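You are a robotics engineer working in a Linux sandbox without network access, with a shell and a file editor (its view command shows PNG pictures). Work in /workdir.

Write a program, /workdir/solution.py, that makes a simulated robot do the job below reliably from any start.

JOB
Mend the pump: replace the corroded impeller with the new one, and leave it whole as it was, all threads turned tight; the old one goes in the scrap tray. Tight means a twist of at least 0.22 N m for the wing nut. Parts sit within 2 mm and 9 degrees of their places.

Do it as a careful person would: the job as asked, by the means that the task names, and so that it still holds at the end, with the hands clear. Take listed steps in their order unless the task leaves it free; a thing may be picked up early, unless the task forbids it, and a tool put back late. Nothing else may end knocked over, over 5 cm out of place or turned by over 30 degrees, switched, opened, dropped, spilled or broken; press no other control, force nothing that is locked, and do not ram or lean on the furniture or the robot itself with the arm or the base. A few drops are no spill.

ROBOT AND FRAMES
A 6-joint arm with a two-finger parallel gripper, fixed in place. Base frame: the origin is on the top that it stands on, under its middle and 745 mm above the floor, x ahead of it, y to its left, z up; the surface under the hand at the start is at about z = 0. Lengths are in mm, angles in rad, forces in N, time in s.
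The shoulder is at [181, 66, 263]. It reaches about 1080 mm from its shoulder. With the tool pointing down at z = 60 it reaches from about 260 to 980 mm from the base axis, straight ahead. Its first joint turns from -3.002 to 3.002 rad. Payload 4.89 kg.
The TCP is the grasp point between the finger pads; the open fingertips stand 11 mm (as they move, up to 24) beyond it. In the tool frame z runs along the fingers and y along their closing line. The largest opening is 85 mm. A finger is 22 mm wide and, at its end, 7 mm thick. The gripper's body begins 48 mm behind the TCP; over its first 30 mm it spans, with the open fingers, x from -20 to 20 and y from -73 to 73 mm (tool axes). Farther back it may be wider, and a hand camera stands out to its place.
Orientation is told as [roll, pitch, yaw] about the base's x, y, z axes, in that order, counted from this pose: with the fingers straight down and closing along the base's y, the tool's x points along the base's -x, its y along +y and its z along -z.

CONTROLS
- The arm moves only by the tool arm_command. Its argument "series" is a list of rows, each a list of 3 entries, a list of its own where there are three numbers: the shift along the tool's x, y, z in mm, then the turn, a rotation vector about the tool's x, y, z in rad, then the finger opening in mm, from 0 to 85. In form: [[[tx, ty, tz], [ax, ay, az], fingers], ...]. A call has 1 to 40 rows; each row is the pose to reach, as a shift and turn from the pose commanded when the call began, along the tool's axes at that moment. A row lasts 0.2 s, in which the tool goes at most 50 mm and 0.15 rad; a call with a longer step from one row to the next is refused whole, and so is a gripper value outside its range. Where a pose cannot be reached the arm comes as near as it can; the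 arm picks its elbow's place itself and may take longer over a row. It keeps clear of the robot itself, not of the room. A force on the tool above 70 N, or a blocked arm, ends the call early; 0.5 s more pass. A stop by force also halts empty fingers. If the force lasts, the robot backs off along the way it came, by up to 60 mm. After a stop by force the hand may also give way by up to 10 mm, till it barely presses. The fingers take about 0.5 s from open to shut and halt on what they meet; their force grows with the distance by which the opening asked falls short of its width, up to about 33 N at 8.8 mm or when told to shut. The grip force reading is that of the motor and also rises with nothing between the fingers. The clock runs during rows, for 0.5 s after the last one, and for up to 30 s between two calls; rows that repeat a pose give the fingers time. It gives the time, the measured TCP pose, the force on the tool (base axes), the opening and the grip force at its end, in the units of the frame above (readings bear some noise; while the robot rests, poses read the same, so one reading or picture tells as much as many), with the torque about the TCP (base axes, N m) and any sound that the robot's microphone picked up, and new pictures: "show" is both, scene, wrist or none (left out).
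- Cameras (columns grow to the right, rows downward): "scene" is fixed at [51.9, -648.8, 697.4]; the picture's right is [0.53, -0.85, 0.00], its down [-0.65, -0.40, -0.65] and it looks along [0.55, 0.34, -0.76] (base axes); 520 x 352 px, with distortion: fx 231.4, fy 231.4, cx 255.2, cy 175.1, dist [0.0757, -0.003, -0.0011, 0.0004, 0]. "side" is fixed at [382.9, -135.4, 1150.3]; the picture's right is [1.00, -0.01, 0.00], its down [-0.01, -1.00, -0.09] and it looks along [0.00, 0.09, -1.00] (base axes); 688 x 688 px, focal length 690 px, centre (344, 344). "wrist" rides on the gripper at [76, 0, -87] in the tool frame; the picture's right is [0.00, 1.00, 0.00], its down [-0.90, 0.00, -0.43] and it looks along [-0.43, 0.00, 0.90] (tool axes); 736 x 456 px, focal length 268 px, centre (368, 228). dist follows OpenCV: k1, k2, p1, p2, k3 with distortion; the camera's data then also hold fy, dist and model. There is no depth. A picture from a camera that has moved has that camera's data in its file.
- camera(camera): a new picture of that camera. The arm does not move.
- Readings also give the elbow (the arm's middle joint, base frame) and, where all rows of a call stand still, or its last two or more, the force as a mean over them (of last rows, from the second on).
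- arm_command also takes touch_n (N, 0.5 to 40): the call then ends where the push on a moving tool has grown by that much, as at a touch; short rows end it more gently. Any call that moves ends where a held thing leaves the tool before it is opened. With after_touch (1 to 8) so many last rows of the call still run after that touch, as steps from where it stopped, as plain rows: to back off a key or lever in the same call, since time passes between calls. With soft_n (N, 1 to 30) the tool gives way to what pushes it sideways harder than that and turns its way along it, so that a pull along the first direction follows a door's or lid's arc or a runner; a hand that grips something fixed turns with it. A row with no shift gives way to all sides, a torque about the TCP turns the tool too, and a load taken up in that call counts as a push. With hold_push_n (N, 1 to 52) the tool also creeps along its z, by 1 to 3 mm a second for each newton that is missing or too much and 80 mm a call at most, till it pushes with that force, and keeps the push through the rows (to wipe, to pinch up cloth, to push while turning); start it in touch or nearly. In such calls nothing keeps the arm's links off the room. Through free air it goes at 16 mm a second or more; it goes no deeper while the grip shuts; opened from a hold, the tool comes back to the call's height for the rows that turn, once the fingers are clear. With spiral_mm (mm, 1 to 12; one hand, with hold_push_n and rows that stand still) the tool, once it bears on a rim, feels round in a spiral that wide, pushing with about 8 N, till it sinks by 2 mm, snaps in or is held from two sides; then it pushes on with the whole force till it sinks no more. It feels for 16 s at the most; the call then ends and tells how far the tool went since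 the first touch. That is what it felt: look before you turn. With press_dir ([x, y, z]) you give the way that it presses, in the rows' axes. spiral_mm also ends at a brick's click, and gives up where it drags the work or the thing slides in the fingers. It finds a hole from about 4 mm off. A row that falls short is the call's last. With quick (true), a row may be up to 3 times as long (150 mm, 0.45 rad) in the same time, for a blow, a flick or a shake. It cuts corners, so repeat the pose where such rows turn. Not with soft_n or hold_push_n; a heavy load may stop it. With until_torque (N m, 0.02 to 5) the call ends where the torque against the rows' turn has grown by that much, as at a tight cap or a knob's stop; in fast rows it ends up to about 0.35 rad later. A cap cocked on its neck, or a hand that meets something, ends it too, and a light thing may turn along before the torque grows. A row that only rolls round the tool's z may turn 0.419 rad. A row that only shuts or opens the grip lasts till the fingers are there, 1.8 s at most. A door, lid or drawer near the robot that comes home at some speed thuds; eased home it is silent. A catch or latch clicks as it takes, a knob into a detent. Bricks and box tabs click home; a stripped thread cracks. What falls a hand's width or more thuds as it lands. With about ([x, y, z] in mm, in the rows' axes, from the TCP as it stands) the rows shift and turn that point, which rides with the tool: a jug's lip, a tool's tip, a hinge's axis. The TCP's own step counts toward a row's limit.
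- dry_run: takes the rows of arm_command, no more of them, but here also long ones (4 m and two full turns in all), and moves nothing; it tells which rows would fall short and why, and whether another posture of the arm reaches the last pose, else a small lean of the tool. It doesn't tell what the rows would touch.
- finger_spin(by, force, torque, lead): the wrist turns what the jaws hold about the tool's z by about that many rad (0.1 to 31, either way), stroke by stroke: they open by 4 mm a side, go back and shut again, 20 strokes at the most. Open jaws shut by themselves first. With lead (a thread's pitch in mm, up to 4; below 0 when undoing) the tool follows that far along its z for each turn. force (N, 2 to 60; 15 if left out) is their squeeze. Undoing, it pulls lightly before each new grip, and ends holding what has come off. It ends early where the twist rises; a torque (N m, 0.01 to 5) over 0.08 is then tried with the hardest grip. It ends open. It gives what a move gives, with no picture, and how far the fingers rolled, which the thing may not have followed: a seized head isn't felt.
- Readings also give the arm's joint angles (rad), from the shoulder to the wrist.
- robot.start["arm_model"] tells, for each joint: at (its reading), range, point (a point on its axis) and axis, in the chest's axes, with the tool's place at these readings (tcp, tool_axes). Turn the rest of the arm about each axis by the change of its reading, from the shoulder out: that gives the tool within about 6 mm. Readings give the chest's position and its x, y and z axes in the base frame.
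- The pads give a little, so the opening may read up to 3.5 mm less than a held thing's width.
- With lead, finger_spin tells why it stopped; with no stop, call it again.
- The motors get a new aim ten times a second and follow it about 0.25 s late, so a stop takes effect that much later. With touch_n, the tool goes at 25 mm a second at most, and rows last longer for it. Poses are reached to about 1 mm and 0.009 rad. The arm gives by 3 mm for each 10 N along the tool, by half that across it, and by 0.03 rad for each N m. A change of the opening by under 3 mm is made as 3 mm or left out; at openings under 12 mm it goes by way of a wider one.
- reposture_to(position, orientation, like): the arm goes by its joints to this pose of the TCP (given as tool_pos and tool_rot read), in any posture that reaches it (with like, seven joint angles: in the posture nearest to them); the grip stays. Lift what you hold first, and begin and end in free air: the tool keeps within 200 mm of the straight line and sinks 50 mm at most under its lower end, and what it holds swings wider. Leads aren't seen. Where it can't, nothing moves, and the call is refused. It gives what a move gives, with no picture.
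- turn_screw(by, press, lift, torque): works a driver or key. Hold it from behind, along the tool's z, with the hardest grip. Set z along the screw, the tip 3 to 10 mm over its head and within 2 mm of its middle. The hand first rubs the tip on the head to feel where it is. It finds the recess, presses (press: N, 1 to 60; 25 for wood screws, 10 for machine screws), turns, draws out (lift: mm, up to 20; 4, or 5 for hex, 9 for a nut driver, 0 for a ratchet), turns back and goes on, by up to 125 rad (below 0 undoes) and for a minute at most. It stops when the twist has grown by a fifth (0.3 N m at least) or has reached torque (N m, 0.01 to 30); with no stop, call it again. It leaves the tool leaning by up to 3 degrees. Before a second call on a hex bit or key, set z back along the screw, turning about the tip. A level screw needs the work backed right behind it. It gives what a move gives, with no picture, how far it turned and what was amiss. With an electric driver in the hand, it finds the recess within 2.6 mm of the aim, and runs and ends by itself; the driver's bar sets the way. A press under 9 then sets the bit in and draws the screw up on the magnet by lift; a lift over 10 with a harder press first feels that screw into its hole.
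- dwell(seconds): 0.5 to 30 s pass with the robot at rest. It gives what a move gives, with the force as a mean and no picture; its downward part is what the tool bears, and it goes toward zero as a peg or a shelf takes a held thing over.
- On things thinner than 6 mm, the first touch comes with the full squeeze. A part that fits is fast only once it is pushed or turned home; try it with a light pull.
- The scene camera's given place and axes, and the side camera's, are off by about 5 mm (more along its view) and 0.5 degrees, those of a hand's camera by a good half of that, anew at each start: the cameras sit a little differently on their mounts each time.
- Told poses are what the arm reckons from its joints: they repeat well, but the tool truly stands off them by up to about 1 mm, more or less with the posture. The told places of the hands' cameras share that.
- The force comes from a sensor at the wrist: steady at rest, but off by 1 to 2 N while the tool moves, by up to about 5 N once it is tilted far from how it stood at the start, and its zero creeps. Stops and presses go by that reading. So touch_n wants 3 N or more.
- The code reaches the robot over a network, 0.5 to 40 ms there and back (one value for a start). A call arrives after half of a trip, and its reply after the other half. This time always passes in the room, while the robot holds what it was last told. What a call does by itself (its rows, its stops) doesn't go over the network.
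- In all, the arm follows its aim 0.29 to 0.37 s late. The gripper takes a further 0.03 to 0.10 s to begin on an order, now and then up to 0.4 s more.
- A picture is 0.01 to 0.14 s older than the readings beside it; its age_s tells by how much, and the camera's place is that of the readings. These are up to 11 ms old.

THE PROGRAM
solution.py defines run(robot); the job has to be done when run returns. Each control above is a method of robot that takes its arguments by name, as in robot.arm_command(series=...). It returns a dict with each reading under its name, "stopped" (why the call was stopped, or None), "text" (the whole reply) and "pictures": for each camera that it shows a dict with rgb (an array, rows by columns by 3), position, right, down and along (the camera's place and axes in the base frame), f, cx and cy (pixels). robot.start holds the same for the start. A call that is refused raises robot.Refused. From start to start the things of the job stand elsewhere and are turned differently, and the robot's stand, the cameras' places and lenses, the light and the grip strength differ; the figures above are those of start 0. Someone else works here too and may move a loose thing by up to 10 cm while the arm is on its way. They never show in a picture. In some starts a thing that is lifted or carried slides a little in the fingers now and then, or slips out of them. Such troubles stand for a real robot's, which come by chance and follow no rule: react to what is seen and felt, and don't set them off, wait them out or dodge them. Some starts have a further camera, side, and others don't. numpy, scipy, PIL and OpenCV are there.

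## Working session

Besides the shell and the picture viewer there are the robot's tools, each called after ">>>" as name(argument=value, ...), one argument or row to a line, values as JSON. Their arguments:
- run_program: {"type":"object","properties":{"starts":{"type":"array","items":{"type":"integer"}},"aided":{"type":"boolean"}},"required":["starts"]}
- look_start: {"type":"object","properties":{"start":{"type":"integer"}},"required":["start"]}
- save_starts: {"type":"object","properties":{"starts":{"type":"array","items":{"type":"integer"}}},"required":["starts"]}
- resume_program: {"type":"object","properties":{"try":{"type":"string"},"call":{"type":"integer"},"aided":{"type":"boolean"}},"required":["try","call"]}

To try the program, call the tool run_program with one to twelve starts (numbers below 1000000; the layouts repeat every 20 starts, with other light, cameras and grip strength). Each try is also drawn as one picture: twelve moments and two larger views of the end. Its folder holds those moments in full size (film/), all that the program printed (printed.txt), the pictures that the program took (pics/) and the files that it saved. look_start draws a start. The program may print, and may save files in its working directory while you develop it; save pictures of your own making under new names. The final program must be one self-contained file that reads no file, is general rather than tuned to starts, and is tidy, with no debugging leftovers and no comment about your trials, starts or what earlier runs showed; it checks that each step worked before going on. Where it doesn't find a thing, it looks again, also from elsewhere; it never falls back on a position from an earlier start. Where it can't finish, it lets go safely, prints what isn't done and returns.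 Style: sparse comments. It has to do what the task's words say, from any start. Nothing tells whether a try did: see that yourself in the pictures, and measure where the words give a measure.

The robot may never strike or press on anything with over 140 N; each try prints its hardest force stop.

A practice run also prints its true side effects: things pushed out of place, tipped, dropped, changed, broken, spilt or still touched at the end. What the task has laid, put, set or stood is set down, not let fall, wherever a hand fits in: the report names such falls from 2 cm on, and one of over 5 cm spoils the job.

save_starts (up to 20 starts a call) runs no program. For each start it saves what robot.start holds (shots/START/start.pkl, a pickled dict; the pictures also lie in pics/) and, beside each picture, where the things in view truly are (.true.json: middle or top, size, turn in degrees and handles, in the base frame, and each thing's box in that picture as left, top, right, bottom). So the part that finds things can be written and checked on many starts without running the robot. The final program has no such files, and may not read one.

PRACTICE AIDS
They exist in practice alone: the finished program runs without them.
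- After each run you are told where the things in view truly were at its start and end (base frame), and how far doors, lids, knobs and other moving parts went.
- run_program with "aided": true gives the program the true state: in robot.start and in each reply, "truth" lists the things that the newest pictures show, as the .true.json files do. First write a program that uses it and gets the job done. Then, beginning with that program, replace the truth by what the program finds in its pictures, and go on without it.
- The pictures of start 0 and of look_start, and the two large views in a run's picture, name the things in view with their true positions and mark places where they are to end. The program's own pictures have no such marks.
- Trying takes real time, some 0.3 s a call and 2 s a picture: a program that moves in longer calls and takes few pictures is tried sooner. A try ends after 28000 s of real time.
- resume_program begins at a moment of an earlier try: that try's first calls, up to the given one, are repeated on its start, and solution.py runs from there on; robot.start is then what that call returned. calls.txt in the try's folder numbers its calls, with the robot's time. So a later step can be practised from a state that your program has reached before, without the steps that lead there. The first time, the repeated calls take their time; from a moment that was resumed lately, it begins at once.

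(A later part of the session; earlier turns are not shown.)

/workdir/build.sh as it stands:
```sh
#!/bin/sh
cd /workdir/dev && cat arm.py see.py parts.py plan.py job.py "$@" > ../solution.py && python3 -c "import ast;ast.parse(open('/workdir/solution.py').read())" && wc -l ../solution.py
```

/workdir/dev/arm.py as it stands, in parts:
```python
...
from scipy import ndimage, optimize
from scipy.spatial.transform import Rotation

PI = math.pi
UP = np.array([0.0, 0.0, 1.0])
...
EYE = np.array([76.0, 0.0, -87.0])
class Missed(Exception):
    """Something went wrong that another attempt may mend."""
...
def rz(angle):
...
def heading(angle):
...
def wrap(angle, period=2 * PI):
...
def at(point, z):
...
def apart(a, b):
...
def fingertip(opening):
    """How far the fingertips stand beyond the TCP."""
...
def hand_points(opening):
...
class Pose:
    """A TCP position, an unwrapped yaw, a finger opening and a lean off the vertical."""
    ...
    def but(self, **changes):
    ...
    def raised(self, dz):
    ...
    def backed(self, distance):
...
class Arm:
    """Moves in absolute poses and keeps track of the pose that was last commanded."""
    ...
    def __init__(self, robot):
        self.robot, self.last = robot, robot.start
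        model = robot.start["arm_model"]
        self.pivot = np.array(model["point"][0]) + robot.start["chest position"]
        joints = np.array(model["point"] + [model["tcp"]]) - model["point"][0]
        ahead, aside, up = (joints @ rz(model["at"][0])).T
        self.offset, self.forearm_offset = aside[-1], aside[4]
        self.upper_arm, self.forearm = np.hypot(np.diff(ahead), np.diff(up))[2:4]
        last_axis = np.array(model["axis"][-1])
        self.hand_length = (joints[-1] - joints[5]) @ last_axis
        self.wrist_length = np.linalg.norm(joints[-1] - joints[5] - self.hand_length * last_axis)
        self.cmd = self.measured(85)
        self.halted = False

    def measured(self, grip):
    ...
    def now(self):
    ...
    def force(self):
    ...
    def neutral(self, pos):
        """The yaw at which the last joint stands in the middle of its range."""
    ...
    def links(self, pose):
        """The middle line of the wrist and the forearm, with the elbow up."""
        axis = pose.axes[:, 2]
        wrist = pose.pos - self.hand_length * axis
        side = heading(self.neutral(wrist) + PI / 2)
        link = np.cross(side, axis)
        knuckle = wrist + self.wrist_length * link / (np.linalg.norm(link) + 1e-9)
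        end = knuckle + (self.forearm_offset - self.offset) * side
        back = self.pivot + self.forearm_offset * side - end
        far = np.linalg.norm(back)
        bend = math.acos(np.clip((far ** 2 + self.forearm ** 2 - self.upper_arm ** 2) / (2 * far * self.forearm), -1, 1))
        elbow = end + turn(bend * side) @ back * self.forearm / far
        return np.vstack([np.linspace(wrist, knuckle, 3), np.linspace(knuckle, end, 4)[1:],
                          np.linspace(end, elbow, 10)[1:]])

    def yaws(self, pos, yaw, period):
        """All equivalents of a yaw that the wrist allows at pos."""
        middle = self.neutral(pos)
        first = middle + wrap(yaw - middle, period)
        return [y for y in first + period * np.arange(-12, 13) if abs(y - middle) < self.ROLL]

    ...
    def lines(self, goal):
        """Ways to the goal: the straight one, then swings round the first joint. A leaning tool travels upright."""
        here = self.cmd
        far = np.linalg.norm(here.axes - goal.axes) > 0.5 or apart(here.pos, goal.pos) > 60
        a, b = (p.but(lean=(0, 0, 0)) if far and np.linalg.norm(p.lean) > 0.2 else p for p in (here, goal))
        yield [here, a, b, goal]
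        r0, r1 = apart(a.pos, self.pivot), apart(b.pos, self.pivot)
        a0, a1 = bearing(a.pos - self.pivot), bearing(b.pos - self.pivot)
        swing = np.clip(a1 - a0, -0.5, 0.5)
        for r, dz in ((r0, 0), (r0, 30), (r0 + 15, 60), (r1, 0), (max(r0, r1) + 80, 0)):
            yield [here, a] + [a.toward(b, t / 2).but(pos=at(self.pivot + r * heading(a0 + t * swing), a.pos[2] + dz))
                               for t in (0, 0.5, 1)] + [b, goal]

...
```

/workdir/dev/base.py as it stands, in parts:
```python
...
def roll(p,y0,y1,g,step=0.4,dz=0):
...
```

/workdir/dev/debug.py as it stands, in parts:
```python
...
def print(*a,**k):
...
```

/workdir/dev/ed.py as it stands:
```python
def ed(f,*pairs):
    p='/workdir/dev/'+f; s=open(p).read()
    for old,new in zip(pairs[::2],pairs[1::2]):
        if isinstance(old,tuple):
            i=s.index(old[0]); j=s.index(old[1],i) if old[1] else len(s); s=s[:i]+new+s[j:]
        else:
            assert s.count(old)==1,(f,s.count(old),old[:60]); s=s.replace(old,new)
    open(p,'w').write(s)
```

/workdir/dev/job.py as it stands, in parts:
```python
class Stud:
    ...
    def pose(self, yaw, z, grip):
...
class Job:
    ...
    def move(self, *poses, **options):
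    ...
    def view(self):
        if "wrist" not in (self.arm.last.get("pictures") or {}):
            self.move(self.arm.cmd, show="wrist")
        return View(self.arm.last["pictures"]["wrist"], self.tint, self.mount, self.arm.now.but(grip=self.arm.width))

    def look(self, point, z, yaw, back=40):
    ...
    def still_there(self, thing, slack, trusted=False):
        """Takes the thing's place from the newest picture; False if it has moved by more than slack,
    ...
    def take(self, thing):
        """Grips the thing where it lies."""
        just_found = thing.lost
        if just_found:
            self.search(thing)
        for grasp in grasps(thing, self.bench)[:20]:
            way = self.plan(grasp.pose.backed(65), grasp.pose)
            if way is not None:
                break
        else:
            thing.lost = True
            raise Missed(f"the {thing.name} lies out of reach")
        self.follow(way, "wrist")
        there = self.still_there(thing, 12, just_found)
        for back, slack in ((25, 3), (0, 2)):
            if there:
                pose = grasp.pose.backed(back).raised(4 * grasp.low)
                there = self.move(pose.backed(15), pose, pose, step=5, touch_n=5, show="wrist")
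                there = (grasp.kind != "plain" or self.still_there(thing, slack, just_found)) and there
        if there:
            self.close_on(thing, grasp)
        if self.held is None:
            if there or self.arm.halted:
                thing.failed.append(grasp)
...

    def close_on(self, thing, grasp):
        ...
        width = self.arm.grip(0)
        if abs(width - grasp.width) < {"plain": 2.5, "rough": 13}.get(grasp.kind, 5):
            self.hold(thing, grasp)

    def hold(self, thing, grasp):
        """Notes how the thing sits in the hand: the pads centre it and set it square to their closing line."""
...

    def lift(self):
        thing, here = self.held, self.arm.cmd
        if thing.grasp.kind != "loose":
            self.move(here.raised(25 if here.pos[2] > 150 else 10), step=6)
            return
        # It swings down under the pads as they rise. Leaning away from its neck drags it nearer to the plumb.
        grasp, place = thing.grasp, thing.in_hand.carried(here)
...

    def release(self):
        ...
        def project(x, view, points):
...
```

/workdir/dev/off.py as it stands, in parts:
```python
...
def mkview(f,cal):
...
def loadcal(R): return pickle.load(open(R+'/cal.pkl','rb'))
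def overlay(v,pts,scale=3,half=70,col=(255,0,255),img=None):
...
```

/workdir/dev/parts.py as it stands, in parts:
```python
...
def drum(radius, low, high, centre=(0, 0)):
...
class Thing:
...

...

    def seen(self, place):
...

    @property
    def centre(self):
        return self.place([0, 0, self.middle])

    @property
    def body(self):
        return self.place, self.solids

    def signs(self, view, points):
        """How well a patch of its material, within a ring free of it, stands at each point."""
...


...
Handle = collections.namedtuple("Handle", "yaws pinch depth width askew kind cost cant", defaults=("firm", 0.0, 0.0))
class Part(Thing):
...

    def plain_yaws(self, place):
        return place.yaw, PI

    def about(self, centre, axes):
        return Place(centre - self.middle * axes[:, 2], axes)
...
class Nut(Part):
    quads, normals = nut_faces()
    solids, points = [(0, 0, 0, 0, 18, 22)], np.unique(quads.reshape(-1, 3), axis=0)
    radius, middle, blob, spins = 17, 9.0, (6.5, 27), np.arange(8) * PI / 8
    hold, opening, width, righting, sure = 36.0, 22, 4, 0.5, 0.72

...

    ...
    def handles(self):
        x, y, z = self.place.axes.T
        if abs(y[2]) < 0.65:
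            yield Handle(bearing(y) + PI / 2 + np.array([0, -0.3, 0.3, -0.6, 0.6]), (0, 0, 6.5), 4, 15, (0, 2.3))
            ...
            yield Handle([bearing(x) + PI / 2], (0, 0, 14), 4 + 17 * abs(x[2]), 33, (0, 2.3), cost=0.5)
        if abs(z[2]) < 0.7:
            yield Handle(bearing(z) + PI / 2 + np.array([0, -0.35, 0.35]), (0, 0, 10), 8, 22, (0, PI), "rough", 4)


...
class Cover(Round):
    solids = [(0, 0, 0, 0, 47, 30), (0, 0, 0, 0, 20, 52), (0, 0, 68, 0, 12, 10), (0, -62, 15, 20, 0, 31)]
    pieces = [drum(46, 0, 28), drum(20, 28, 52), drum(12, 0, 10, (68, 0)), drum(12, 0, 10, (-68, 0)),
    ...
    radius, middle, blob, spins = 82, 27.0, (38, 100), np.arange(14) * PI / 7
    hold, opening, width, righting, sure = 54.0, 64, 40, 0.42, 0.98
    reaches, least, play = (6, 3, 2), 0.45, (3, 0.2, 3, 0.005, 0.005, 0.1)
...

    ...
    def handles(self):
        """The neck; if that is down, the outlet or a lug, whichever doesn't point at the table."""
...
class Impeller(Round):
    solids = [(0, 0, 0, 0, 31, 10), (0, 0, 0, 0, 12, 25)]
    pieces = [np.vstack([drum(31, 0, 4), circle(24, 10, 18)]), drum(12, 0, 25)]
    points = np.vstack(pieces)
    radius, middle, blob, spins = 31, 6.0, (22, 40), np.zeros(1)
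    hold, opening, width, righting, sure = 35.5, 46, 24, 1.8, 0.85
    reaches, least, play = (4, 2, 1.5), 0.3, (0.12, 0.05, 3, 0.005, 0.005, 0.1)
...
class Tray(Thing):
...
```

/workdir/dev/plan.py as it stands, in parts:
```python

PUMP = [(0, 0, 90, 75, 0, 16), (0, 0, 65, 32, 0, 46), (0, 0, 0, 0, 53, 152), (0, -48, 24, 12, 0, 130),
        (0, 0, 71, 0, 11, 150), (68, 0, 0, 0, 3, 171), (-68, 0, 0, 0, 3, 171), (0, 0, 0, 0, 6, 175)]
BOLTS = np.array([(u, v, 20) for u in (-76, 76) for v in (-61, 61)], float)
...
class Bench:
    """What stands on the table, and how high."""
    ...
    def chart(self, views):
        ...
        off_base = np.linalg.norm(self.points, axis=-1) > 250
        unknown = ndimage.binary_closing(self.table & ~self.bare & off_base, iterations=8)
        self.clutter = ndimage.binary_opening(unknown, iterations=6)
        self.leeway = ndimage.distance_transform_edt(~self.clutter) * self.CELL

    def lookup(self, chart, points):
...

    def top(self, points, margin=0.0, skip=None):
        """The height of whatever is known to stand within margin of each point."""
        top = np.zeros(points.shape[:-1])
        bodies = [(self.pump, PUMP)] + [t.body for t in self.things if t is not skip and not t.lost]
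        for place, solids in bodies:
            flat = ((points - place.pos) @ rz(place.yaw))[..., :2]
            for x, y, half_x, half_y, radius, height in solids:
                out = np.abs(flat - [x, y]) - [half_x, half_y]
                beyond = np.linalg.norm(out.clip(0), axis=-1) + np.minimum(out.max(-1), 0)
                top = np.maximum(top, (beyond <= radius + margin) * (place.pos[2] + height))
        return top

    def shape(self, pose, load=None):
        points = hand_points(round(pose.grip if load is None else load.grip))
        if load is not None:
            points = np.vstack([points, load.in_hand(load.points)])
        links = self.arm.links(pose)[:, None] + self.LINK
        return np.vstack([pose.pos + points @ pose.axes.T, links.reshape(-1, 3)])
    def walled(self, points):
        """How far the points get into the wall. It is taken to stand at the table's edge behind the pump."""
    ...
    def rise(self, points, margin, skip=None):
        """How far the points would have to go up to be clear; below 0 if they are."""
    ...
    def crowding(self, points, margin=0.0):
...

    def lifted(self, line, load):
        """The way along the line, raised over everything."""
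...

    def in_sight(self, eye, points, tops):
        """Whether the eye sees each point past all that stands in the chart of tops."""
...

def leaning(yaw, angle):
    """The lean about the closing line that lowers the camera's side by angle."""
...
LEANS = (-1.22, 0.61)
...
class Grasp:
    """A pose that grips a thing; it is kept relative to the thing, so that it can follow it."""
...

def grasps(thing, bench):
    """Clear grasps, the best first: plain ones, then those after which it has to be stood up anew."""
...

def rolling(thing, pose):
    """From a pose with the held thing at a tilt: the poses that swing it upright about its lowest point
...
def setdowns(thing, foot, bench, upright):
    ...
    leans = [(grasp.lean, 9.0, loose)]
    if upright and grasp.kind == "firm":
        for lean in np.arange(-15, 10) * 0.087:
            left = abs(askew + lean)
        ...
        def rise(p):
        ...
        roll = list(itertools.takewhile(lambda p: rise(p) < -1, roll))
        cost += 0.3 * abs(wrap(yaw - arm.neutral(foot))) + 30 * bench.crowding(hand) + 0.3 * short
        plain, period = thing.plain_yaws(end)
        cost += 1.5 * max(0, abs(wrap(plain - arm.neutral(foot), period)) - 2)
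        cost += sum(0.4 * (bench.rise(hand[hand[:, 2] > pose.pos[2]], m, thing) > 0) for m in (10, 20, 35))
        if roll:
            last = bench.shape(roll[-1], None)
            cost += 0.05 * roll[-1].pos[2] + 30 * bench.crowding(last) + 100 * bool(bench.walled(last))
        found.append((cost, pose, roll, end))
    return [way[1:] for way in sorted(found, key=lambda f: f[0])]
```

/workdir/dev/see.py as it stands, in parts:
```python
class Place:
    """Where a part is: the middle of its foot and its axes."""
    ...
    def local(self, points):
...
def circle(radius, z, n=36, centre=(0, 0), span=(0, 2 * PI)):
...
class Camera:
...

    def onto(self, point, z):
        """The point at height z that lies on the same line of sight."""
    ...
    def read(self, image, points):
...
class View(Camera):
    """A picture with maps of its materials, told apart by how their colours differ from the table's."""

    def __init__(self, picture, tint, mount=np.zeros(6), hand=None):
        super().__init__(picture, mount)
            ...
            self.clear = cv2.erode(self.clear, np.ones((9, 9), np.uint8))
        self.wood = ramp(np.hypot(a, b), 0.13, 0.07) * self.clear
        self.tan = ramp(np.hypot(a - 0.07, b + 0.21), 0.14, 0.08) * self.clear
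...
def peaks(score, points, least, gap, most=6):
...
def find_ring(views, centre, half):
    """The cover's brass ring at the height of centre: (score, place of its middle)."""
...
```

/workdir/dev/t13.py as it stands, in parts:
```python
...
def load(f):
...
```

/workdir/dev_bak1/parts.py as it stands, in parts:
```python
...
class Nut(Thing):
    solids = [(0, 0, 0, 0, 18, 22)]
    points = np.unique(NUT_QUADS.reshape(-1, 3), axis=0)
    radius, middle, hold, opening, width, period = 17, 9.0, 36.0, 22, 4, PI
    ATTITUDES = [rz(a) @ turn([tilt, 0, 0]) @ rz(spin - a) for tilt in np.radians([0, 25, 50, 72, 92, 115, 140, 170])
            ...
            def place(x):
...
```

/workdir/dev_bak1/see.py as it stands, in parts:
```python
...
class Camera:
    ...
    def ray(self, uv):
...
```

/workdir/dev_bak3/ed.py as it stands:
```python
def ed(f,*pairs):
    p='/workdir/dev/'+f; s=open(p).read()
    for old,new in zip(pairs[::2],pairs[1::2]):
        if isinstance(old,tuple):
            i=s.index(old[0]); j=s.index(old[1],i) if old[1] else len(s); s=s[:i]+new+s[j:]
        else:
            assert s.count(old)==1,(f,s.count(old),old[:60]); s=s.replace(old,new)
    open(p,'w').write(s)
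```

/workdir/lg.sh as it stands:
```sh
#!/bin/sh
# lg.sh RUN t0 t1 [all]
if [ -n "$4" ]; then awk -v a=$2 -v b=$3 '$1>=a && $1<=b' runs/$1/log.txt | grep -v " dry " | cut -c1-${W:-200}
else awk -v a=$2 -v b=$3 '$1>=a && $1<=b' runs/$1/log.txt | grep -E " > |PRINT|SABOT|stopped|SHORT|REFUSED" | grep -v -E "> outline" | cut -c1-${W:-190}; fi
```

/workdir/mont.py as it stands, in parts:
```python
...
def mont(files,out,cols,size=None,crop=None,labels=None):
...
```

```bash
cd /workdir/dev; python3 - <<'E'
from ed import ed
ed('arm.py',
"""        self.offset, self.forearm_offset = aside[-1], aside[4]
""","""        self.offset, self.forearm_offset, self.shoulder_offset = aside[-1], aside[4], aside[1]
""",
('''        """The middle line of the wrist and the forearm''','''        axis = pose.axes[:, 2]
        wrist'''),'''        """The middle line of the arm from the wrist to the shoulder, with the elbow up."""
''',
("        return np.vstack([np.linspace(wrist, knuckle, 3)","    def yaws(self"),
'''        corner, shoulder = elbow + (self.shoulder_offset - self.forearm_offset) * side, self.pivot + self.shoulder_offset * side
        joints = wrist, knuckle, end, elbow, corner, shoulder
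        return np.vstack([np.linspace(a, b, n, endpoint=False) for a, b, n in zip(joints, joints[1:], (2, 3, 9, 3, 9))]
                         + [shoulder])

''')
E
cat > g2.py <<'E'
exec(open('off.py').read())
import re
for s in (0,16):
    class R: pass
    R.start=pickle.load(open('/workdir/shots/%d/start.pkl'%s,'rb')); arm=Arm(R)
    D=pickle.load(open('/workdir/runs/031_start%d/dry.pkl'%s,'rb'))
    print(collections.Counter(re.sub(r'[\d.]+','',d[4])[:70] for d in D).most_common(8))
    rows=[]
    for pos,yaw,grip,lean,t in D:
        if t=='REF' or t.startswith('row 1') or t.startswith('row 2'): continue
        p=Pose(pos,yaw,grip,lean); L=arm.links(p); hand=p.pos+hand_points(round(grip))@p.axes.T
        col=np.linspace(at(arm.pivot,0),arm.pivot,7)
        d=lambda a,b: np.linalg.norm(a[:,None]-b,axis=-1).min()
        pole=np.linspace([-8,-270,0],[-8,-270,700],20)
        rows.append((bool(t),apart(L[0],arm.pivot),d(L[:6],col),d(hand,col),d(hand,L[17:]),d(L[:6],L[17:]),d(hand,L[5:14]),d(L[:14],pole),d(hand,pole),L[:6,2].min()))
    A=np.array(rows,float); ok=A[:,0]==0; print(s,len(A),ok.sum())
    for i,n in enumerate('wrist_r link-col hand-col hand-upper link-upper hand-fore link-pole hand-pole lowlink'.split()):
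        print(n,'ok min',np.sort(A[ok,i+1])[:5].round(),' bad q',np.percentile(A[~ok,i+1],[10,50,90]).round())
    np.save('dry%d.npy'%s,A)
E
python3 g2.py
```

```text
[('', 384), ("row  (row : the arm would meet the robot's body; short by  mm and  rad", 258), ('row ,  (row : joint  at its end ( is at the shoulder); short by  mm an', 33), ("row ,  (row : the arm would meet the robot's body; short by  mm and  r", 14), ('row  (row : joint  at its end ( is at the shoulder); short by  mm and ', 8), ("row  (row : the arm can't take that pose from this posture; short by  ", 3)]
0 653 384
wrist_r ok min [163. 171. 194. 197. 201.]  bad q [133. 208. 273.]
link-col ok min [144. 148. 148. 149. 149.]  bad q [ 44.  94. 234.]
hand-col ok min [ 71.  86.  96.  98. 101.]  bad q [ 66. 131. 195.]
hand-upper ok min [61. 63. 80. 81. 81.]  bad q [  9.  71. 152.]
link-upper ok min [137. 137. 137. 137. 137.]  bad q [ 20.  83. 220.]
hand-fore ok min [52. 55. 56. 56. 59.]  bad q [ 67.  98. 114.]
link-pole ok min [12. 15. 17. 18. 18.]  bad q [ 84. 212. 293.]
hand-pole ok min [26. 29. 33. 36. 40.]  bad q [ 49. 178. 331.]
lowlink ok min [135. 145. 150. 151. 156.]  bad q [206. 267. 442.]
[("row , ,  (row : the arm would meet the robot's body; short by  mm and ", 700)]Traceback (most recent call last):
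  File "/workdir/dev/g2.py", line 16, in <module>
    A=np.array(rows,float); ok=A[:,0]==0; print(s,len(A),ok.sum())
                               ~^^^^^
IndexError: too many indices for array: array is 1-dimensional, but 2 were indexed
```

```bash
cd /workdir/dev; python3 - <<'E'
import numpy as np
A=np.load('dry0.npy'); bad=A[:,0]>0
for name,c in (('lc145',A[:,2]<145),('lc145|hc90',(A[:,2]<145)|(A[:,3]<90)),('+hu70',(A[:,2]<145)|(A[:,3]<90)|(A[:,4]<70)),('+lu136',(A[:,2]<145)|(A[:,3]<90)|(A[:,4]<70)|(A[:,5]<136)),('both: links145 hand80',(np.minimum(A[:,2],A[:,5]+9)<145)|(np.minimum(A[:,3],A[:,4])<80))):
    print(name,'caught',(c&bad).sum(),'of',bad.sum(),'false',(c&~bad).sum())
c=(A[:,2]<145)|(A[:,3]<90)|(A[:,4]<70)
np.set_printoptions(suppress=True,linewidth=200)
print(A[bad&~c][:30].round())
E
python3 - <<'E'
import pickle,numpy as np,re
D=pickle.load(open('/workdir/runs/031_start0/dry.pkl','rb'))
print([d[4] for d in D if 'joint' in d[4]][:3])
E
```

```text
lc145 caught 211 of 269 false 1
lc145|hc90 caught 221 of 269 false 3
+hu70 caught 235 of 269 false 5
+lu136 caught 237 of 269 false 5
both: links145 hand80 caught 241 of 269 false 4
[[  1. 146. 276. 102.  71. 249.  97. 316. 278. 536.]
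 [  1. 374. 379. 296. 247. 322. 106.  24.  59. 528.]
 [  1. 279. 147. 157. 149. 136.  82. 130.  77. 231.]
 [  1. 284. 151. 218. 159. 139.  99. 126.  50. 267.]
 [  1. 374. 250. 305. 246. 227. 104.  30.  63. 260.]
 [  1. 286. 159. 180. 193. 147.  91. 141. 105. 306.]
 [  1. 305. 175. 240. 179. 162. 110. 105.  57. 267.]
 [  1. 343. 233. 224. 231. 213. 106.  48.  69. 212.]
 [  1. 163. 274. 126.  76. 248. 113. 202. 121. 537.]
 [  1. 329. 234. 121. 213. 213.  46. 185.  98. 193.]
 [  1. 196. 149. 146.  83. 138. 101. 286. 365. 405.]
 [  1. 351. 310. 148. 136. 274.  96. 110. 148. 358.]
 [  1. 340. 242. 177. 226. 220. 100.  21.   7. 193.]
 [  1. 198. 185. 151. 101. 172.  99. 245. 223. 442.]
 [  1. 332. 267. 274. 227. 241.  93.  76.  45. 432.]
 [  1. 248. 209. 171. 127. 192. 115.  67.  20. 442.]
 [  1. 267. 145. 156. 152. 134. 111. 148.  69. 322.]
 [  1. 379. 296. 157. 239. 264.  60. 188. 118. 191.]
 [  1. 301. 179. 230. 200. 167. 114.  84.  24. 322.]
 [  1. 274. 167. 213.  95. 173.  62. 244. 275. 111.]
 [  1. 338. 221. 174. 237. 203.  97. 145.  99. 201.]
 [  1. 320. 261. 243. 190. 237. 111.  82.   7. 442.]
 [  1. 389. 306. 181. 205. 271.  97.  92. 148. 170.]
 [  1. 172. 277. 131.  80. 249. 114. 123.  60. 540.]
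 [  1. 299. 325. 230. 213. 286. 115.  94.  30. 542.]
 [  1. 222. 196. 119.  73. 181.  98.  90.  26. 442.]
 [  1. 271. 168. 219.  99. 177.  46. 151. 121.  79.]
 [  1. 304. 191. 144. 148. 177.  97. 118. 162. 226.]
 [  1. 382. 305. 165. 182. 270.  93.  68.  81. 207.]
 [  1. 250. 301. 184. 147. 267.  97.  82.  21. 542.]]
['row 2, 3 (row 2: joint 6 at its end (1 is at the shoulder); short by 37.0 mm and 0.628 rad; no clear posture reaches the last pose from here)', 'row 2, 3 (row 2: joint 6 at its end (1 is at the shoulder); short by 16.0 mm and 0.122 rad; another posture of the arm reaches the last pose)', 'row 2, 3 (row 2: joint 6 at its end (1 is at the shoulder); short by 15.0 mm and 0.227 rad; no clear posture reaches the last pose from here)']
```

```bash
cd /workdir/dev; W=220 ../lg.sh 2>/dev/null; cd ..; W=200 ./lg.sh 030_start2 345 360 all | grep -v match | tail -8; cd dev; python3 - <<'E'
from ed import ed
ed('arm.py',
"from scipy.spatial.transform import Rotation\n","from scipy.spatial.distance import cdist\nfrom scipy.spatial.transform import Rotation\n",
"""        self.cmd = self.measured(85)
""","""        self.column = np.linspace(at(self.pivot, 0), self.pivot, 7)
        self.cmd = self.measured(85)
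""",
("        corner, shoulder = elbow","    def yaws(self"),
'''        joints = (wrist, knuckle, end, elbow, elbow + (self.shoulder_offset - self.forearm_offset) * side,
                  self.pivot + self.shoulder_offset * side)
        return np.vstack([np.linspace(a, b, n, endpoint=False) for a, b, n in zip(joints, joints[1:], (2, 3, 9, 3, 9))])

    def body(self, pose):
        """The middle line of all the robot but its hand."""
        return np.vstack([self.links(pose), self.column])

    def cramped(self, pose):
        """Whether the wrist or the hand would come too near to the column or the upper arm."""
        body, hand = self.body(pose), pose.pos + hand_points(round(pose.grip))[::3] @ pose.axes.T
        return cdist(body[:6], self.column).min() < 144 or cdist(hand, body[17:]).min() < 78

    def upright(self, pose):
        """The pose without its lean; close to the robot it is turned about the wrist."""
        plumb = pose.but(lean=(0, 0, 0))
        return plumb.but(pos=at(self.links(pose)[0], pose.pos[2] + 40)) if self.cramped(plumb) else plumb

''',
"p.but(lean=(0, 0, 0)) if far and","self.upright(p) if far and")
ed('see.py',
'''    def onto(self, point, z):''','''    def coarse(self, test):
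        """The picture of a test that is made on every fourth ray."""
        rows, columns = self.picture["rgb"].shape[:2]
        rays = self.rays(np.stack(np.meshgrid(np.arange(1.5, columns, 4), np.arange(1.5, rows, 4)), -1))
        return cv2.resize(test(rays / np.linalg.norm(rays, axis=-1)[..., None]).astype(np.float32), (columns, rows))

    def onto(self, point, z):''',
"mount=np.zeros(6), hand=None):","mount=np.zeros(6), hand=None, body=None):",
"""        self.wood = ramp""","""        if body is not None:
            body = body - self.origin
            grazing = np.sqrt(((body ** 2).sum(1) - 62 ** 2).clip(0))
            self.clear *= self.coarse(lambda rays: (rays @ body.T < grazing).all(-1))
        self.wood = ramp""")
ed('job.py',
'''        return View(self.arm.last["pictures"]["wrist"], self.tint, self.mount, self.arm.now.but(grip=self.arm.width))
''','''        hand = self.arm.now.but(grip=self.arm.width)
        return View(self.arm.last["pictures"]["wrist"], self.tint, self.mount, hand, self.arm.body(hand))
''')
ed('plan.py',
("PUMP = [(0, 0, 90","BOLTS = "),
'''PUMP = [(0, 0, 90, 75, 0, 16), (0, 0, 65, 32, 0, 46), (0, 0, 0, 0, 53, 152), (0, -48, 24, 12, 0, 130)]
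FLANGE_FOOT = 135
FLANGE = [(0, 0, 71, 0, 11, 15), (68, 0, 0, 0, 3, 36), (-68, 0, 0, 0, 3, 36), (0, 0, 0, 0, 6, 40)]
''',
("        unknown = ndimage.binary_closing(self.table","        self.leeway = ndimage.distance_transform_edt(~"),
'''        unknown = self.table & ~self.bare & off_base
        solid = ndimage.binary_opening(ndimage.binary_closing(unknown, iterations=8), iterations=6)
        specks = ndimage.binary_opening(unknown) & (ndimage.distance_transform_edt(~solid) * self.CELL < 100)
        self.clutter = solid | (ndimage.gaussian_filter(1.0 * specks, 4) > 0.1)
''',
('''    def top(self, points''','''        for place, solids in bodies'''),
'''    def top(self, points, margin=0.0, skip=None):
        """The height of whatever is known to stand within margin of each point, unless it hangs well above it."""
        top = np.zeros(points.shape[:-1])
        bodies = [(self.pump, PUMP), (Place(self.pump([0, 0, FLANGE_FOOT]), self.pump.axes), FLANGE)]
        bodies += [t.body for t in self.things if t is not skip and not t.lost]
''',
("            flat = ((points - place.pos) @ rz(place.yaw))","        return top"),
'''            flat = ((points - place.pos) @ rz(place.yaw))[..., :2]
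            near = (np.abs(flat).max(-1) < 95 + margin) & (points[..., 2] > place.pos[2] - 30 - margin)
            flat, highest = flat[near], top[near]
            for x, y, half_x, half_y, radius, height in solids:
                out = np.abs(flat - [x, y]) - [half_x, half_y]
                beyond = np.linalg.norm(out.clip(0), axis=-1) + np.minimum(out.max(-1), 0)
                highest = np.maximum(highest, (beyond <= radius + margin) * (place.pos[2] + height))
            top[near] = highest
''',
"self.arm.links(pose)[:, None] + self.LINK","self.arm.links(pose)[:-4, None] + self.LINK",
("    def in_sight(self","def leaning(yaw"),
'''    def layers(self, skip):
        """Two charts of heights: below all that overhangs, and on top of it."""
        return [self.top(self.points + z * UP, 0, skip) for z in (0, 300)]

    def in_sight(self, eye, points, layers):
        """Whether the eye sees each point past all that stands in the charts."""
        free = np.ones(points.shape[:-1], bool)
        for height in np.arange(points[..., 2].min(), min(eye[2], 210), 4):
            along = ((height - points[..., 2:]) / (eye[2] - points[..., 2:])).clip(0, 1)
            passing = points + along * (eye - points)
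            free &= self.lookup(layers[int(height > FLANGE_FOOT)], passing) < passing[..., 2]
        return free

    def unhidden(self, view, z, skip):
        """For each pixel, whether it sees down to the height z."""
        eye = view.origin
        return view.coarse(lambda rays: self.in_sight(
            eye, eye + rays / np.minimum(rays[..., 2:], -0.05) * (z - eye[2]), self.layers(skip)))

    def viewpoints(self, point, thing):
        """Clear poses that show the point from close by, each with its camera's place; the best first."""
        poses = []
        offsets = (0, 0), (50, 70), (50, -70), (76, 0), (-80, 0), (30, 140), (30, -140)
        for yaw, offset in itertools.product(self.arm.yaws(point, 0, PI / 6), offsets):
            pose = Pose(point + rz(yaw) @ [*offset, 58 + thing.radius], yaw, 85)
            hand = self.shape(pose)
            pose = pose.raised(max(0, self.rise(hand, 14) + 12, self.TALL * bool(self.crowding(hand))))
            for _ in range(3):
                pose = pose.raised(50 * self.arm.cramped(pose))
            eye = pose.pos + pose.axes @ EYE
            sight = np.linspace(point, eye, 30)[3:]
            hidden = self.rise(sight, 6, thing) > 4 or cdist(sight, self.arm.body(pose)).min() < 75
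            if not hidden and self.crowding(sight) < 0.3 and not self.arm.cramped(pose):
                cost = np.linalg.norm(eye - point) + 70 * (apart(eye, point) < 30) + 300 * self.crowding(sight)
                poses.append((cost + 10 * abs(yaw - self.arm.neutral(point)), pose, eye))
        return [(pose, eye) for _, pose, eye in sorted(poses, key=lambda p: p[0])]

    def candidates(self, thing, views):
        """Points where the views may show the thing, the likeliest first."""
        layers, scores = self.layers(thing), []
        points = np.array([self.points + (tops + max(thing.middle, 6))[..., None] * UP for tops in layers])
        for layer in points:
            shown = np.array([view.read(view.clear, layer) * self.in_sight(view.origin, layer, layers) for view in views])
            score = (shown * [thing.signs(view, layer) for view in views]).sum(0) / np.maximum(shown.sum(0), 1.5)
            scores.append(ndimage.gaussian_filter(score, 0.6))
        ground = ndimage.binary_erosion(ndimage.binary_fill_holes(self.bare), iterations=3)
        score = np.array(scores) * self.table * np.where(ground, 1, 0.3 * (np.linalg.norm(self.points, axis=-1) > 240))
        if isinstance(thing, Cover):
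            ring = max(find_ring(views, self.pump([0, 0, z]), 70)[0] for z in range(196, 240, 6))
            score *= (points[..., 2] < 130) | (ring > 0.1)
        if isinstance(thing, Nut):
            others = [t.place.pos for t in self.things if isinstance(t, Nut) and t is not thing and not t.lost]
            for point, radius in [(bolt, 11) for bolt in self.pump(BOLTS)] + [(p, 24) for p in others]:
                score *= np.linalg.norm(points - point, axis=-1) > radius + 4
        return [point for _, point in peaks(score, points, max(0.12, 0.6 * score.max()), 2 * thing.radius, 3)]


''')
E
```

```text
 352.0 #122   > hold first wing nut in hand [-0.8 -0.  36.3] 0.0s
 352.0 #123 fetch/lift 2  [471.1, -561.3, 45.9] [0.0, 0.0, 0.09] w 0.0 F [0.1, 0.6, -0.7] Tz -0.03    
 353.1 #124 fetch/lift 0 {'seconds': 2} [471.1, -561.2, 45.9] [0.0, 0.0, 0.09] w 0.0 F [0.1, 0.25, -0.56] Tz -0.03    
 353.1 #124 PRINT Trying again: the first wing nut slipped out
 353.1 #126 search/look_round 20  [471.1, -561.2, 45.9] [0.0, 0.0, 0.09] w 0.0 F [0.2, 0.3, -0.4] Tz -0.03 stopped in row 1: the held thing left the tool; the commanded pose is    d034_look_round
 356.0 #127 search/look_round 1  [471.0, -561.0, 76.5] [0.0, 0.0, 0.09] w 85.1 F [-0.5, -0.1, 0.0] Tz -0.03    
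 356.9 #127 PRINT Trying again: the way was blocked
 356.9 #129 search/look_round 19  [500.8, -533.7, 329.4] [0.0, 0.0, 0.77] w 85.1 F [-0.71, 0.25, -0.16] Tz -0.01    d035_look_round
```

```bash
cd /workdir/dev; python3 - <<'E'
from ed import ed
ed('plan.py',
"np.linalg.norm(points - point, axis=-1) > radius + 4","np.linalg.norm((points - point) * [1, 1, 0.2], axis=-1) > radius",
("def grasps(thing, bench):","def rolling("),
'''def bite(thing, pose, width):
    """The thing's points that come between the pads, in the tool frame."""
    points = (thing.place(thing.points) - pose.pos) @ pose.axes
    return points[(np.abs(points[:, 0]) < 10.5) & (points[:, 2] < fingertip(width) - 0.5)]


def headroom(thing, bench, pose, width, margin):
    """How far the hand would have to go up to be clear, both open and shut."""
    return 0.7 + max(bench.rise(bench.shape(pose), margin, thing),
                     bench.rise(bench.shape(pose.but(grip=width)), margin / 3, thing))


def proper_grasps(thing, bench):
    """(cost, grasp) for the plain grasps and those by a handle."""
    place, arm = thing.place, bench.arm
    if place.tilt < 0.1:
        for yaw in arm.yaws(place.pos, *thing.plain_yaws(place)):
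            pose = Pose(place([0, 0, thing.hold]), yaw, thing.opening)
            if headroom(thing, bench, pose, thing.width, 3) <= 0:
                yield 0.2 * (abs(wrap(yaw - place.yaw, PI / 2)) > 0.1), Grasp(thing, pose)
    axis = place.axes[:, 2]
    for handle in thing.handles():
        pinch, opening = place(handle.pinch), handle.width + (20 if handle.width > 35 else 13)
        yaws = [yaw for first in handle.yaws for yaw in arm.yaws(pinch, first, PI)]
        for yaw, lean in itertools.product(yaws, np.arange(-12, 10, 1 if place.tilt > 0.1 else 3) * 0.087):
            askew = wrap(math.atan2(-axis @ heading(yaw), axis[2]) - lean)
            if not handle.askew[0] <= abs(askew) <= handle.askew[1]:
                continue
            pose = Pose(pinch, yaw, opening, leaning(yaw, lean) + handle.cant)
            pose = pose.backed(fingertip(handle.width) - handle.depth)
            rise = headroom(thing, bench, pose, handle.width, 3)
            pose = pose.raised(max(rise, 0))
            cost = 3 + handle.cost + abs(axis @ pose.axes[:, 1]) + 0.3 * max(rise, 0)
            if handle.kind == "firm":
                left, held = abs(askew + np.clip(-askew, *LEANS)), bite(thing, pose, handle.width)
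                if len(held) == 0 or np.ptp(held[:, 1]) < handle.width - 2.5:
                    continue
                cost += 0.6 * abs(askew) + abs(lean) + 1.5 * left + 3 * (left > thing.righting)
            else:
                cost += 3 * abs(lean) + 4
            if rise <= handle.depth + 3:
                yield cost, Grasp(thing, pose, handle, lean, rise > -1)


def rough_grasps(thing, bench):
    """(cost, grasp) for grips from any side, which only serve to carry the thing to a freer place."""
    centre = thing.centre
    for yaw, lean, cant in itertools.product(bench.arm.yaws(centre, 0, PI / 10), np.arange(-4, 4) * 0.27, (0, -0.25, 0.25)):
        aim = Pose(centre, yaw, 0, leaning(yaw, lean) + cant * heading(yaw))
        points = (thing.place(thing.points) - centre) @ aim.axes
        for depth in (15, 12.5, 10, 8, 6):
            tip = points[:, 2].min() + depth
            near = points[points[:, 2] < tip + 1]
            x = (near[:, 0].min() + near[:, 0].max()) / 2
            across = near[np.abs(near[:, 0] - x) < 13, 1]
            if len(across) == 0:
                continue
            width, y = np.ptp(across), (across.min() + across.max()) / 2
            pose = aim.but(pos=centre + aim.axes @ [x, y, tip - fingertip(width)], grip=max(12, width + 8))
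            rise, held = headroom(thing, bench, pose, width, 1.5), bite(thing, pose, width)
            if rise > 30:
                break
            if rise <= 0 and len(held):
                left, right = (held[np.abs(held[:, 1] - side) < 1] for side in (held[:, 1].min(), held[:, 1].max()))
                skew = cdist(left[:, ::2], right[:, ::2]).min() / (width + 4)
                shallow = fingertip(width) - max(left[:, 2].min(), right[:, 2].min()) < 2.5
                cost = 12 - 0.2 * depth + abs(lean) + 2 * abs(cant) + 3 * skew + 2 * shallow
                yield cost, Grasp(thing, pose, Handle([yaw], None, depth, width, None, "rough"), lean, rise > -1.5)
                break


def grasps(thing, bench):
    """Clear grasps, the best first."""
    def ranked(offers):
        for cost, grasp in offers:
            pose = grasp.first
            shut = bench.shape(pose.but(grip=grasp.width))
            cost += 0.15 * abs(pose.yaw - bench.arm.neutral(pose.pos)) + bench.bother(shut, pose, thing)
            cost += sum(2.5 for other in thing.failed if np.linalg.norm(other.first.axes - pose.axes) < 0.4)
            if not bench.walled(shut):
                yield cost + 20 * bench.arm.cramped(pose), grasp

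    found = sorted(ranked(proper_grasps(thing, bench)), key=lambda f: f[0])
    good = [grasp for cost, grasp in found[:12] if cost < 11]
    yield from good
    found = found[len(good):] + list(ranked(rough_grasps(thing, bench) if thing.light else []))
    yield from [grasp for _, grasp in sorted(found, key=lambda f: f[0])[:24]]


''',
'''    def lifted(self''','''    def bother(self, points, pose, skip):
        """A cost for how near the upper part of the hand and the arm come to anything."""
        upper = points[points[:, 2] > pose.pos[2]]
        return (sum(0.3 * (self.rise(upper, margin, skip) > 0) for margin in (6, 10, 18, 30))
                + 30 * self.crowding(points) + sum(1.5 * bool(self.crowding(points, margin)) for margin in (0, 30)))

    def lifted(self''',
"""    if upright and grasp.kind == "firm":
""","""    if grasp.kind == "rough":
        leans += [(share * grasp.lean, 13 - 3 * share, False) for share in (0.6, 0)]
    if upright and grasp.kind == "firm":
""",
"""arm.neutral(foot))) + 30 * bench.crowding(hand) + 0.3 * short
""","""arm.neutral(foot))) + 0.3 * short + 1.3 * bench.bother(hand, pose, thing)
""",
"""        cost += sum(0.4 * (bench.rise(hand[hand[:, 2] > pose.pos[2]], m, thing) > 0) for m in (10, 20, 35))
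""","",
"30 * bench.crowding(last) + 100","bench.bother(last, roll[-1], thing) + 100",
"found.append((cost, pose, roll, end))","found.append((cost + 20 * arm.cramped(pose), pose, roll, end))")
ed('parts.py',
"    solids, points = [(0, 0, 0, 0, 18, 22)], np.unique(quads.reshape(-1, 3), axis=0)\n",
"""    solids = [(0, 0, 0, 0, 18, 22)]
    points = np.unique(np.vstack([quads, (quads + np.roll(quads, 1, 1)) / 2]).reshape(-1, 3).round(2), axis=0)
""",
("        if abs(z[2]) < 0.7:","\n\nON_A"),"",
"        x, y, z = self.place.axes.T\n","        x, y, _ = self.place.axes.T\n",
"hold, opening, width, righting, sure = 36.0, 22, 4, 0.5, 0.72","hold, opening, width, weight, righting, sure = 36.0, 22, 4, 0.2, 0.5, 0.72",
"hold, opening, width, righting, sure = 54.0, 64, 40, 0.42, 0.98","hold, opening, width, weight, righting, sure = 54.0, 64, 40, 4.7, 0.42, 0.98",
"hold, opening, width, righting, sure = 35.5, 46, 24, 1.8, 0.85","hold, opening, width, weight, righting, sure = 35.5, 46, 24, 1.5, 1.8, 0.85",
"[(0, 0, 0, 0, 47, 30), (0, 0, 0, 0, 20, 52), (0, 0, 68, 0, 12, 10), (0, -62, 15, 20, 0, 31)]",
"[(0, 0, 0, 0, 46, 28), (0, 0, 0, 0, 20, 52), (0, 0, 68, 0, 12, 10), (0, -58, 13, 19, 0, 29)]",
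"circle(24, 10, 18)]), drum(12, 0, 25)]\n    points = np.vstack(pieces)","circle(24, 10, 18)]), drum(12, 0, 25)]\n    points = np.vstack(pieces + [drum(12, 13, 19)])",
'''    def plain_yaws(self, place):
        return place.yaw, PI

''','''    @property
    def light(self):
        return self.weight < 2

    def plain_yaws(self, place):
        return place.yaw, PI

''')
ed('job.py',
"for grasp in grasps(thing, self.bench)[:20]:","for grasp in grasps(thing, self.bench):",
"""        there = self.still_there(thing, 12, just_found)
""","""        there, self.idle = self.still_there(thing, 12, just_found), self.arm.force[2]
""",
('''        if abs(width - grasp.width) < {"plain"''',"    def hold(self"),
'''        if abs(width - grasp.width) > (2.5 if grasp.kind == "plain" else 5):
            if not (thing.light and 2.5 < width < pose.grip - 3):
                return
            grasp.kind = "rough"
        self.hold(thing, grasp)

''',
('''        if thing.grasp.kind != "loose":
            self.move(here.raised(25''',"        # It swings down"),
'''        if thing.grasp.kind == "rough":
            free = self.move(here.raised(5), here.raised(5).backed(20), step=4, touch_n=12)
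            self.move(*[self.arm.cmd] * 3)
            if not free or self.idle - self.arm.force[2] > thing.weight + 0.7:
                self.move(here.raised(1), step=4)
                self.release()
                self.move(here.backed(50), step=10)
                thing.failed.append(thing.grasp)
                raise Missed(f"the fingers hold something other than the {thing.name}")
        if thing.grasp.kind != "loose":
            here = self.arm.cmd.raised(25 if here.pos[2] > 150 else 8)
            self.move(here, here.backed(50 * np.linalg.norm(here.lean)), step=6)
            return
''')
E
cat > g3.py <<'E'
exec(open('off.py').read())
import multiprocessing as mp
def mk(name):
    return Nut(name) if 'nut' in name else Cover(name) if name=='cover' else Tray(name) if 'tray' in name else Impeller(name,'green' if 'corr' in name else 'brass')
def scene(c):
    class R: pass
    R.start=pickle.load(open('/workdir/shots/%d/start.pkl'%c['start'],'rb')); arm=Arm(R); ths=[]
    for n,p in c['things']:
        x=mk(n); ths.append(x)
        if p is not None: x.seen(Place(*p))
    th=[x for x in ths if x.name==c['name']][0]; th.seen(Place(*c['place']))
    return th,Bench(Place(*c['pump']),ths,arm)
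def D(g): return '%s%.0f/l%.2f/c%.2f/d%s'%(g.kind[0].upper(),g.width,g.lean,g.first.lean@heading(g.first.yaw),g.handle.depth if g.kind=='rough' else '')
def one(c):
    th,b=scene(c); t0=time.time(); G=grasps(th,b); first=next(G,None); t1=time.time()-t0
    n=len(list(proper_grasps(th,b)))
    s='%s %s uv%s t%.0f: '%(c['f'][-18:-4],'',b.pump.local(th.centre).round(),math.degrees(th.place.tilt))
    if first is None: return s+'NONE'
    return s+'%d proper; %s %s %.1fs'%(n,D(first),' '.join(D(g) for g in itertools.islice(G,2)) if first.kind=='rough' else '',t1)+(' CRAMPED' if b.arm.cramped(first.first) else '')
if __name__=='__main__':
    with mp.Pool(2) as p:
        for s in p.imap(one,pickle.load(open('cases030.pkl','rb'))):
            if ' P4' not in s: print(s,flush=True)
E
OMP_NUM_THREADS=1 python3 g3.py
```

```text
_start10/ex002  uv[ 68.   0. 175.] t0: 27 proper; F33/l0.00/c0.00/d  1.2s
_start10/ex004  uv[113. -19.   9.] t0: 10 proper; F15/l0.26/c-0.00/d  0.5s
_start10/ex005  uv[139.   9.   8.] t90: 5 proper; F33/l-0.70/c0.00/d  0.2s
_start10/ex006  uv[ 84. 118.   9.] t0: 37 proper; F15/l-0.26/c-0.00/d  0.8s
_start10/ex008  uv[182.  37.   8.] t87: 24 proper; F33/l0.00/c0.00/d  0.4s
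_start10/ex010  uv[208. -37.  19.] t116: 38 proper; F15/l0.00/c0.00/d  1.0s
_start10/ex011  uv[290. -94.   7.] t90: 33 proper; F33/l0.00/c0.00/d  0.5s
_start12/ex003  uv[274. -73.   7.] t113: 29 proper; F33/l0.26/c-0.00/d  0.4s
_start12/ex004  uv[104. -24.   8.] t88: 0 proper; R19/l-0.54/c0.25/d6 R32/l-0.81/c0.00/d8 R11/l-0.81/c0.00/d8 5.8s
_start12/ex007  uv[182.  -5.   7.] t111: 22 proper; F33/l0.26/c-0.00/d  0.4s
_start12/ex008  uv[ 226. -112.    8.] t89: 11 proper; F33/l0.00/c0.00/d  0.2s
_start12/ex010  uv[190. -30.   7.] t111: 27 proper; F33/l0.26/c-0.00/d  0.4s
_start15/ex002  uv[83. 88. 11.] t69: NONE
_start16/ex003  uv[138.  44.   7.] t91: 9 proper; F33/l-0.87/c0.00/d  0.2s
_start16/ex004  uv[115. 141.   9.] t0: 43 proper; F15/l-0.26/c0.00/d  0.9s
_start16/ex005  uv[157.  45.   8.] t88: 0 proper; R26/l-0.54/c0.00/d15 R26/l0.54/c-0.00/d15 R21/l-0.54/c0.00/d12.5 8.2s
_start16/ex009  uv[126.  15.   7.] t91: 0 proper; R29/l0.27/c-0.00/d12.5 R31/l0.27/c-0.00/d12.5 R31/l-0.27/c0.00/d12.5 7.2s
_start17/ex001  uv[136.  26.   9.] t0: 33 proper; F15/l0.26/c-0.00/d  0.9s
_start17/ex005  uv[-68.  -0. 168.] t0: NONE
_start17/ex008  uv[129. -40.   9.] t0: 35 proper; F15/l0.26/c-0.00/d  0.8s
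_start17/ex010  uv[133. -12.   7.] t113: 17 proper; F33/l0.26/c0.00/d  0.3s
_start17/ex011  uv[191. -52.   7.] t90: 33 proper; F33/l0.00/c0.00/d  0.6s
_start17/ex012  uv[121.  64.   8.] t87: 7 proper; F33/l-0.17/c0.00/d  0.2s
_start17/ex013  uv[117.  48.   5.] t124: 0 proper; R28/l0.54/c-0.00/d8 R28/l-0.54/c0.00/d8 R16/l-0.27/c-0.25/d8 7.5s
0_start2/ex002  uv[221. -72.  12.] t40: 120 proper; F15/l-0.09/c0.00/d  2.2s
0_start2/ex004  uv[139.  16.   7.] t112: 12 proper; F33/l-1.04/c0.00/d  0.2s
0_start2/ex009  uv[ 110. -155.    7.] t114: 5 proper; F33/l0.00/c0.00/d  0.1s
0_start3/ex001  uv[-68.   0. 175.] t0: 18 proper; F33/l0.00/c0.00/d  0.9s
0_start5/ex002  uv[102. -60.  12.] t42: 23 proper; F15/l-0.78/c0.00/d  1.4s
0_start5/ex003  uv[102. -60.  12.] t37: 20 proper; F15/l-0.78/c0.00/d  1.3s
0_start5/ex005  uv[ 65. -66.  27.] t0: 7 proper; F33/l0.52/c-0.00/d  0.6s
0_start5/ex006  uv[ 11. -38. 177.] t91: 0 proper; R33/l0.27/c0.25/d6 R33/l-0.27/c-0.25/d6 14.4s
0_start5/ex007  uv[ 10. -38. 177.] t91: 0 proper; R33/l0.27/c0.25/d6 R33/l-0.27/c-0.25/d6 12.4s
0_start6/ex001  uv[117. -10.   8.] t88: 0 proper; R29/l0.27/c-0.00/d10 R26/l0.27/c-0.00/d10 R29/l0.54/c-0.00/d8 6.1s
0_start6/ex002  uv[ 235. -140.    8.] t89: 37 proper; F33/l0.00/c0.00/d  0.6s
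0_start6/ex003  uv[79. 21. 25.] t0: 0 proper; R33/l-0.81/c0.00/d15 R33/l0.54/c-0.00/d15 R35/l0.54/c-0.25/d15 6.6s
0_start6/ex004  uv[79. 21. 25.] t0: 0 proper; R33/l-0.81/c0.00/d15 R33/l0.54/c-0.00/d15 R35/l0.54/c-0.25/d15 5.7s
0_start8/ex001  uv[ -3. 101.   9.] t0: 12 proper; F33/l0.26/c-0.00/d  0.7s
0_start8/ex002  uv[-68.  -0. 175.] t0: 39 proper; F15/l0.00/c0.00/d  1.2s
0_start8/ex003  uv[129. 126.   8.] t115: 17 proper; F33/l0.43/c-0.00/d  0.3s
0_start8/ex004  uv[129. 114.   8.] t90: 16 proper; F33/l-0.96/c0.00/d  0.3s
0_start8/ex009  uv[31. 96.  9.] t0: 13 proper; F15/l0.26/c-0.00/d  0.7s
0_start9/ex001  uv[33. 99.  8.] t88: 11 proper; F33/l0.09/c-0.00/d  0.4s
0_start9/ex002  uv[ 55. 260.   7.] t90: 29 proper; F33/l0.00/c0.00/d  0.5s
0_start9/ex003  uv[ 48. 260.   8.] t89: 35 proper; F33/l0.00/c0.00/d  0.5s
0_start9/ex004  uv[-166.   64.    8.] t89: 7 proper; F33/l-0.17/c0.00/d  0.2s
0_start9/ex005  uv[-132.   71.    7.] t90: 20 proper; F33/l0.00/c0.00/d  0.4s
0_start9/ex006  uv[-133.   73.    8.] t89: 22 proper; F33/l0.00/c0.00/d  0.4s
0_start9/ex009  uv[  4. 242.   7.] t112: 13 proper; F33/l0.26/c-0.00/d  0.2s
```

```bash
cd /workdir/dev; python3 - <<'E'
exec(open('off.py').read())
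R='/workdir/runs/030_start5'; cal=loadcal(R); P=Place(at(cal['c'],150),rz(cal['yaw']))
ims=[]
for f in (glob.glob(R+'/d061*png')+glob.glob(R+'/d062*png')+glob.glob(R+'/d005*png')+glob.glob(R+'/d009*png')):
    v=mkview(f,cal); pts=P(np.vstack([circle(46,28,30),circle(20,52,20),circle(20,28,20)]))
    a=overlay(v,pts,3,90); 
    uv=v.project(pts); c=np.round((uv.max(0)+uv.min(0))/2).astype(int)
    for q in v.project(P(circle(46,20,30))): cv2.circle(a,tuple(np.round((q-c+90)*3).astype(int)),2,(255,255,0),-1)
    ims.append(a)
mont(ims,'/workdir/v/a.png',2)
E
```

```text
(no output)
```

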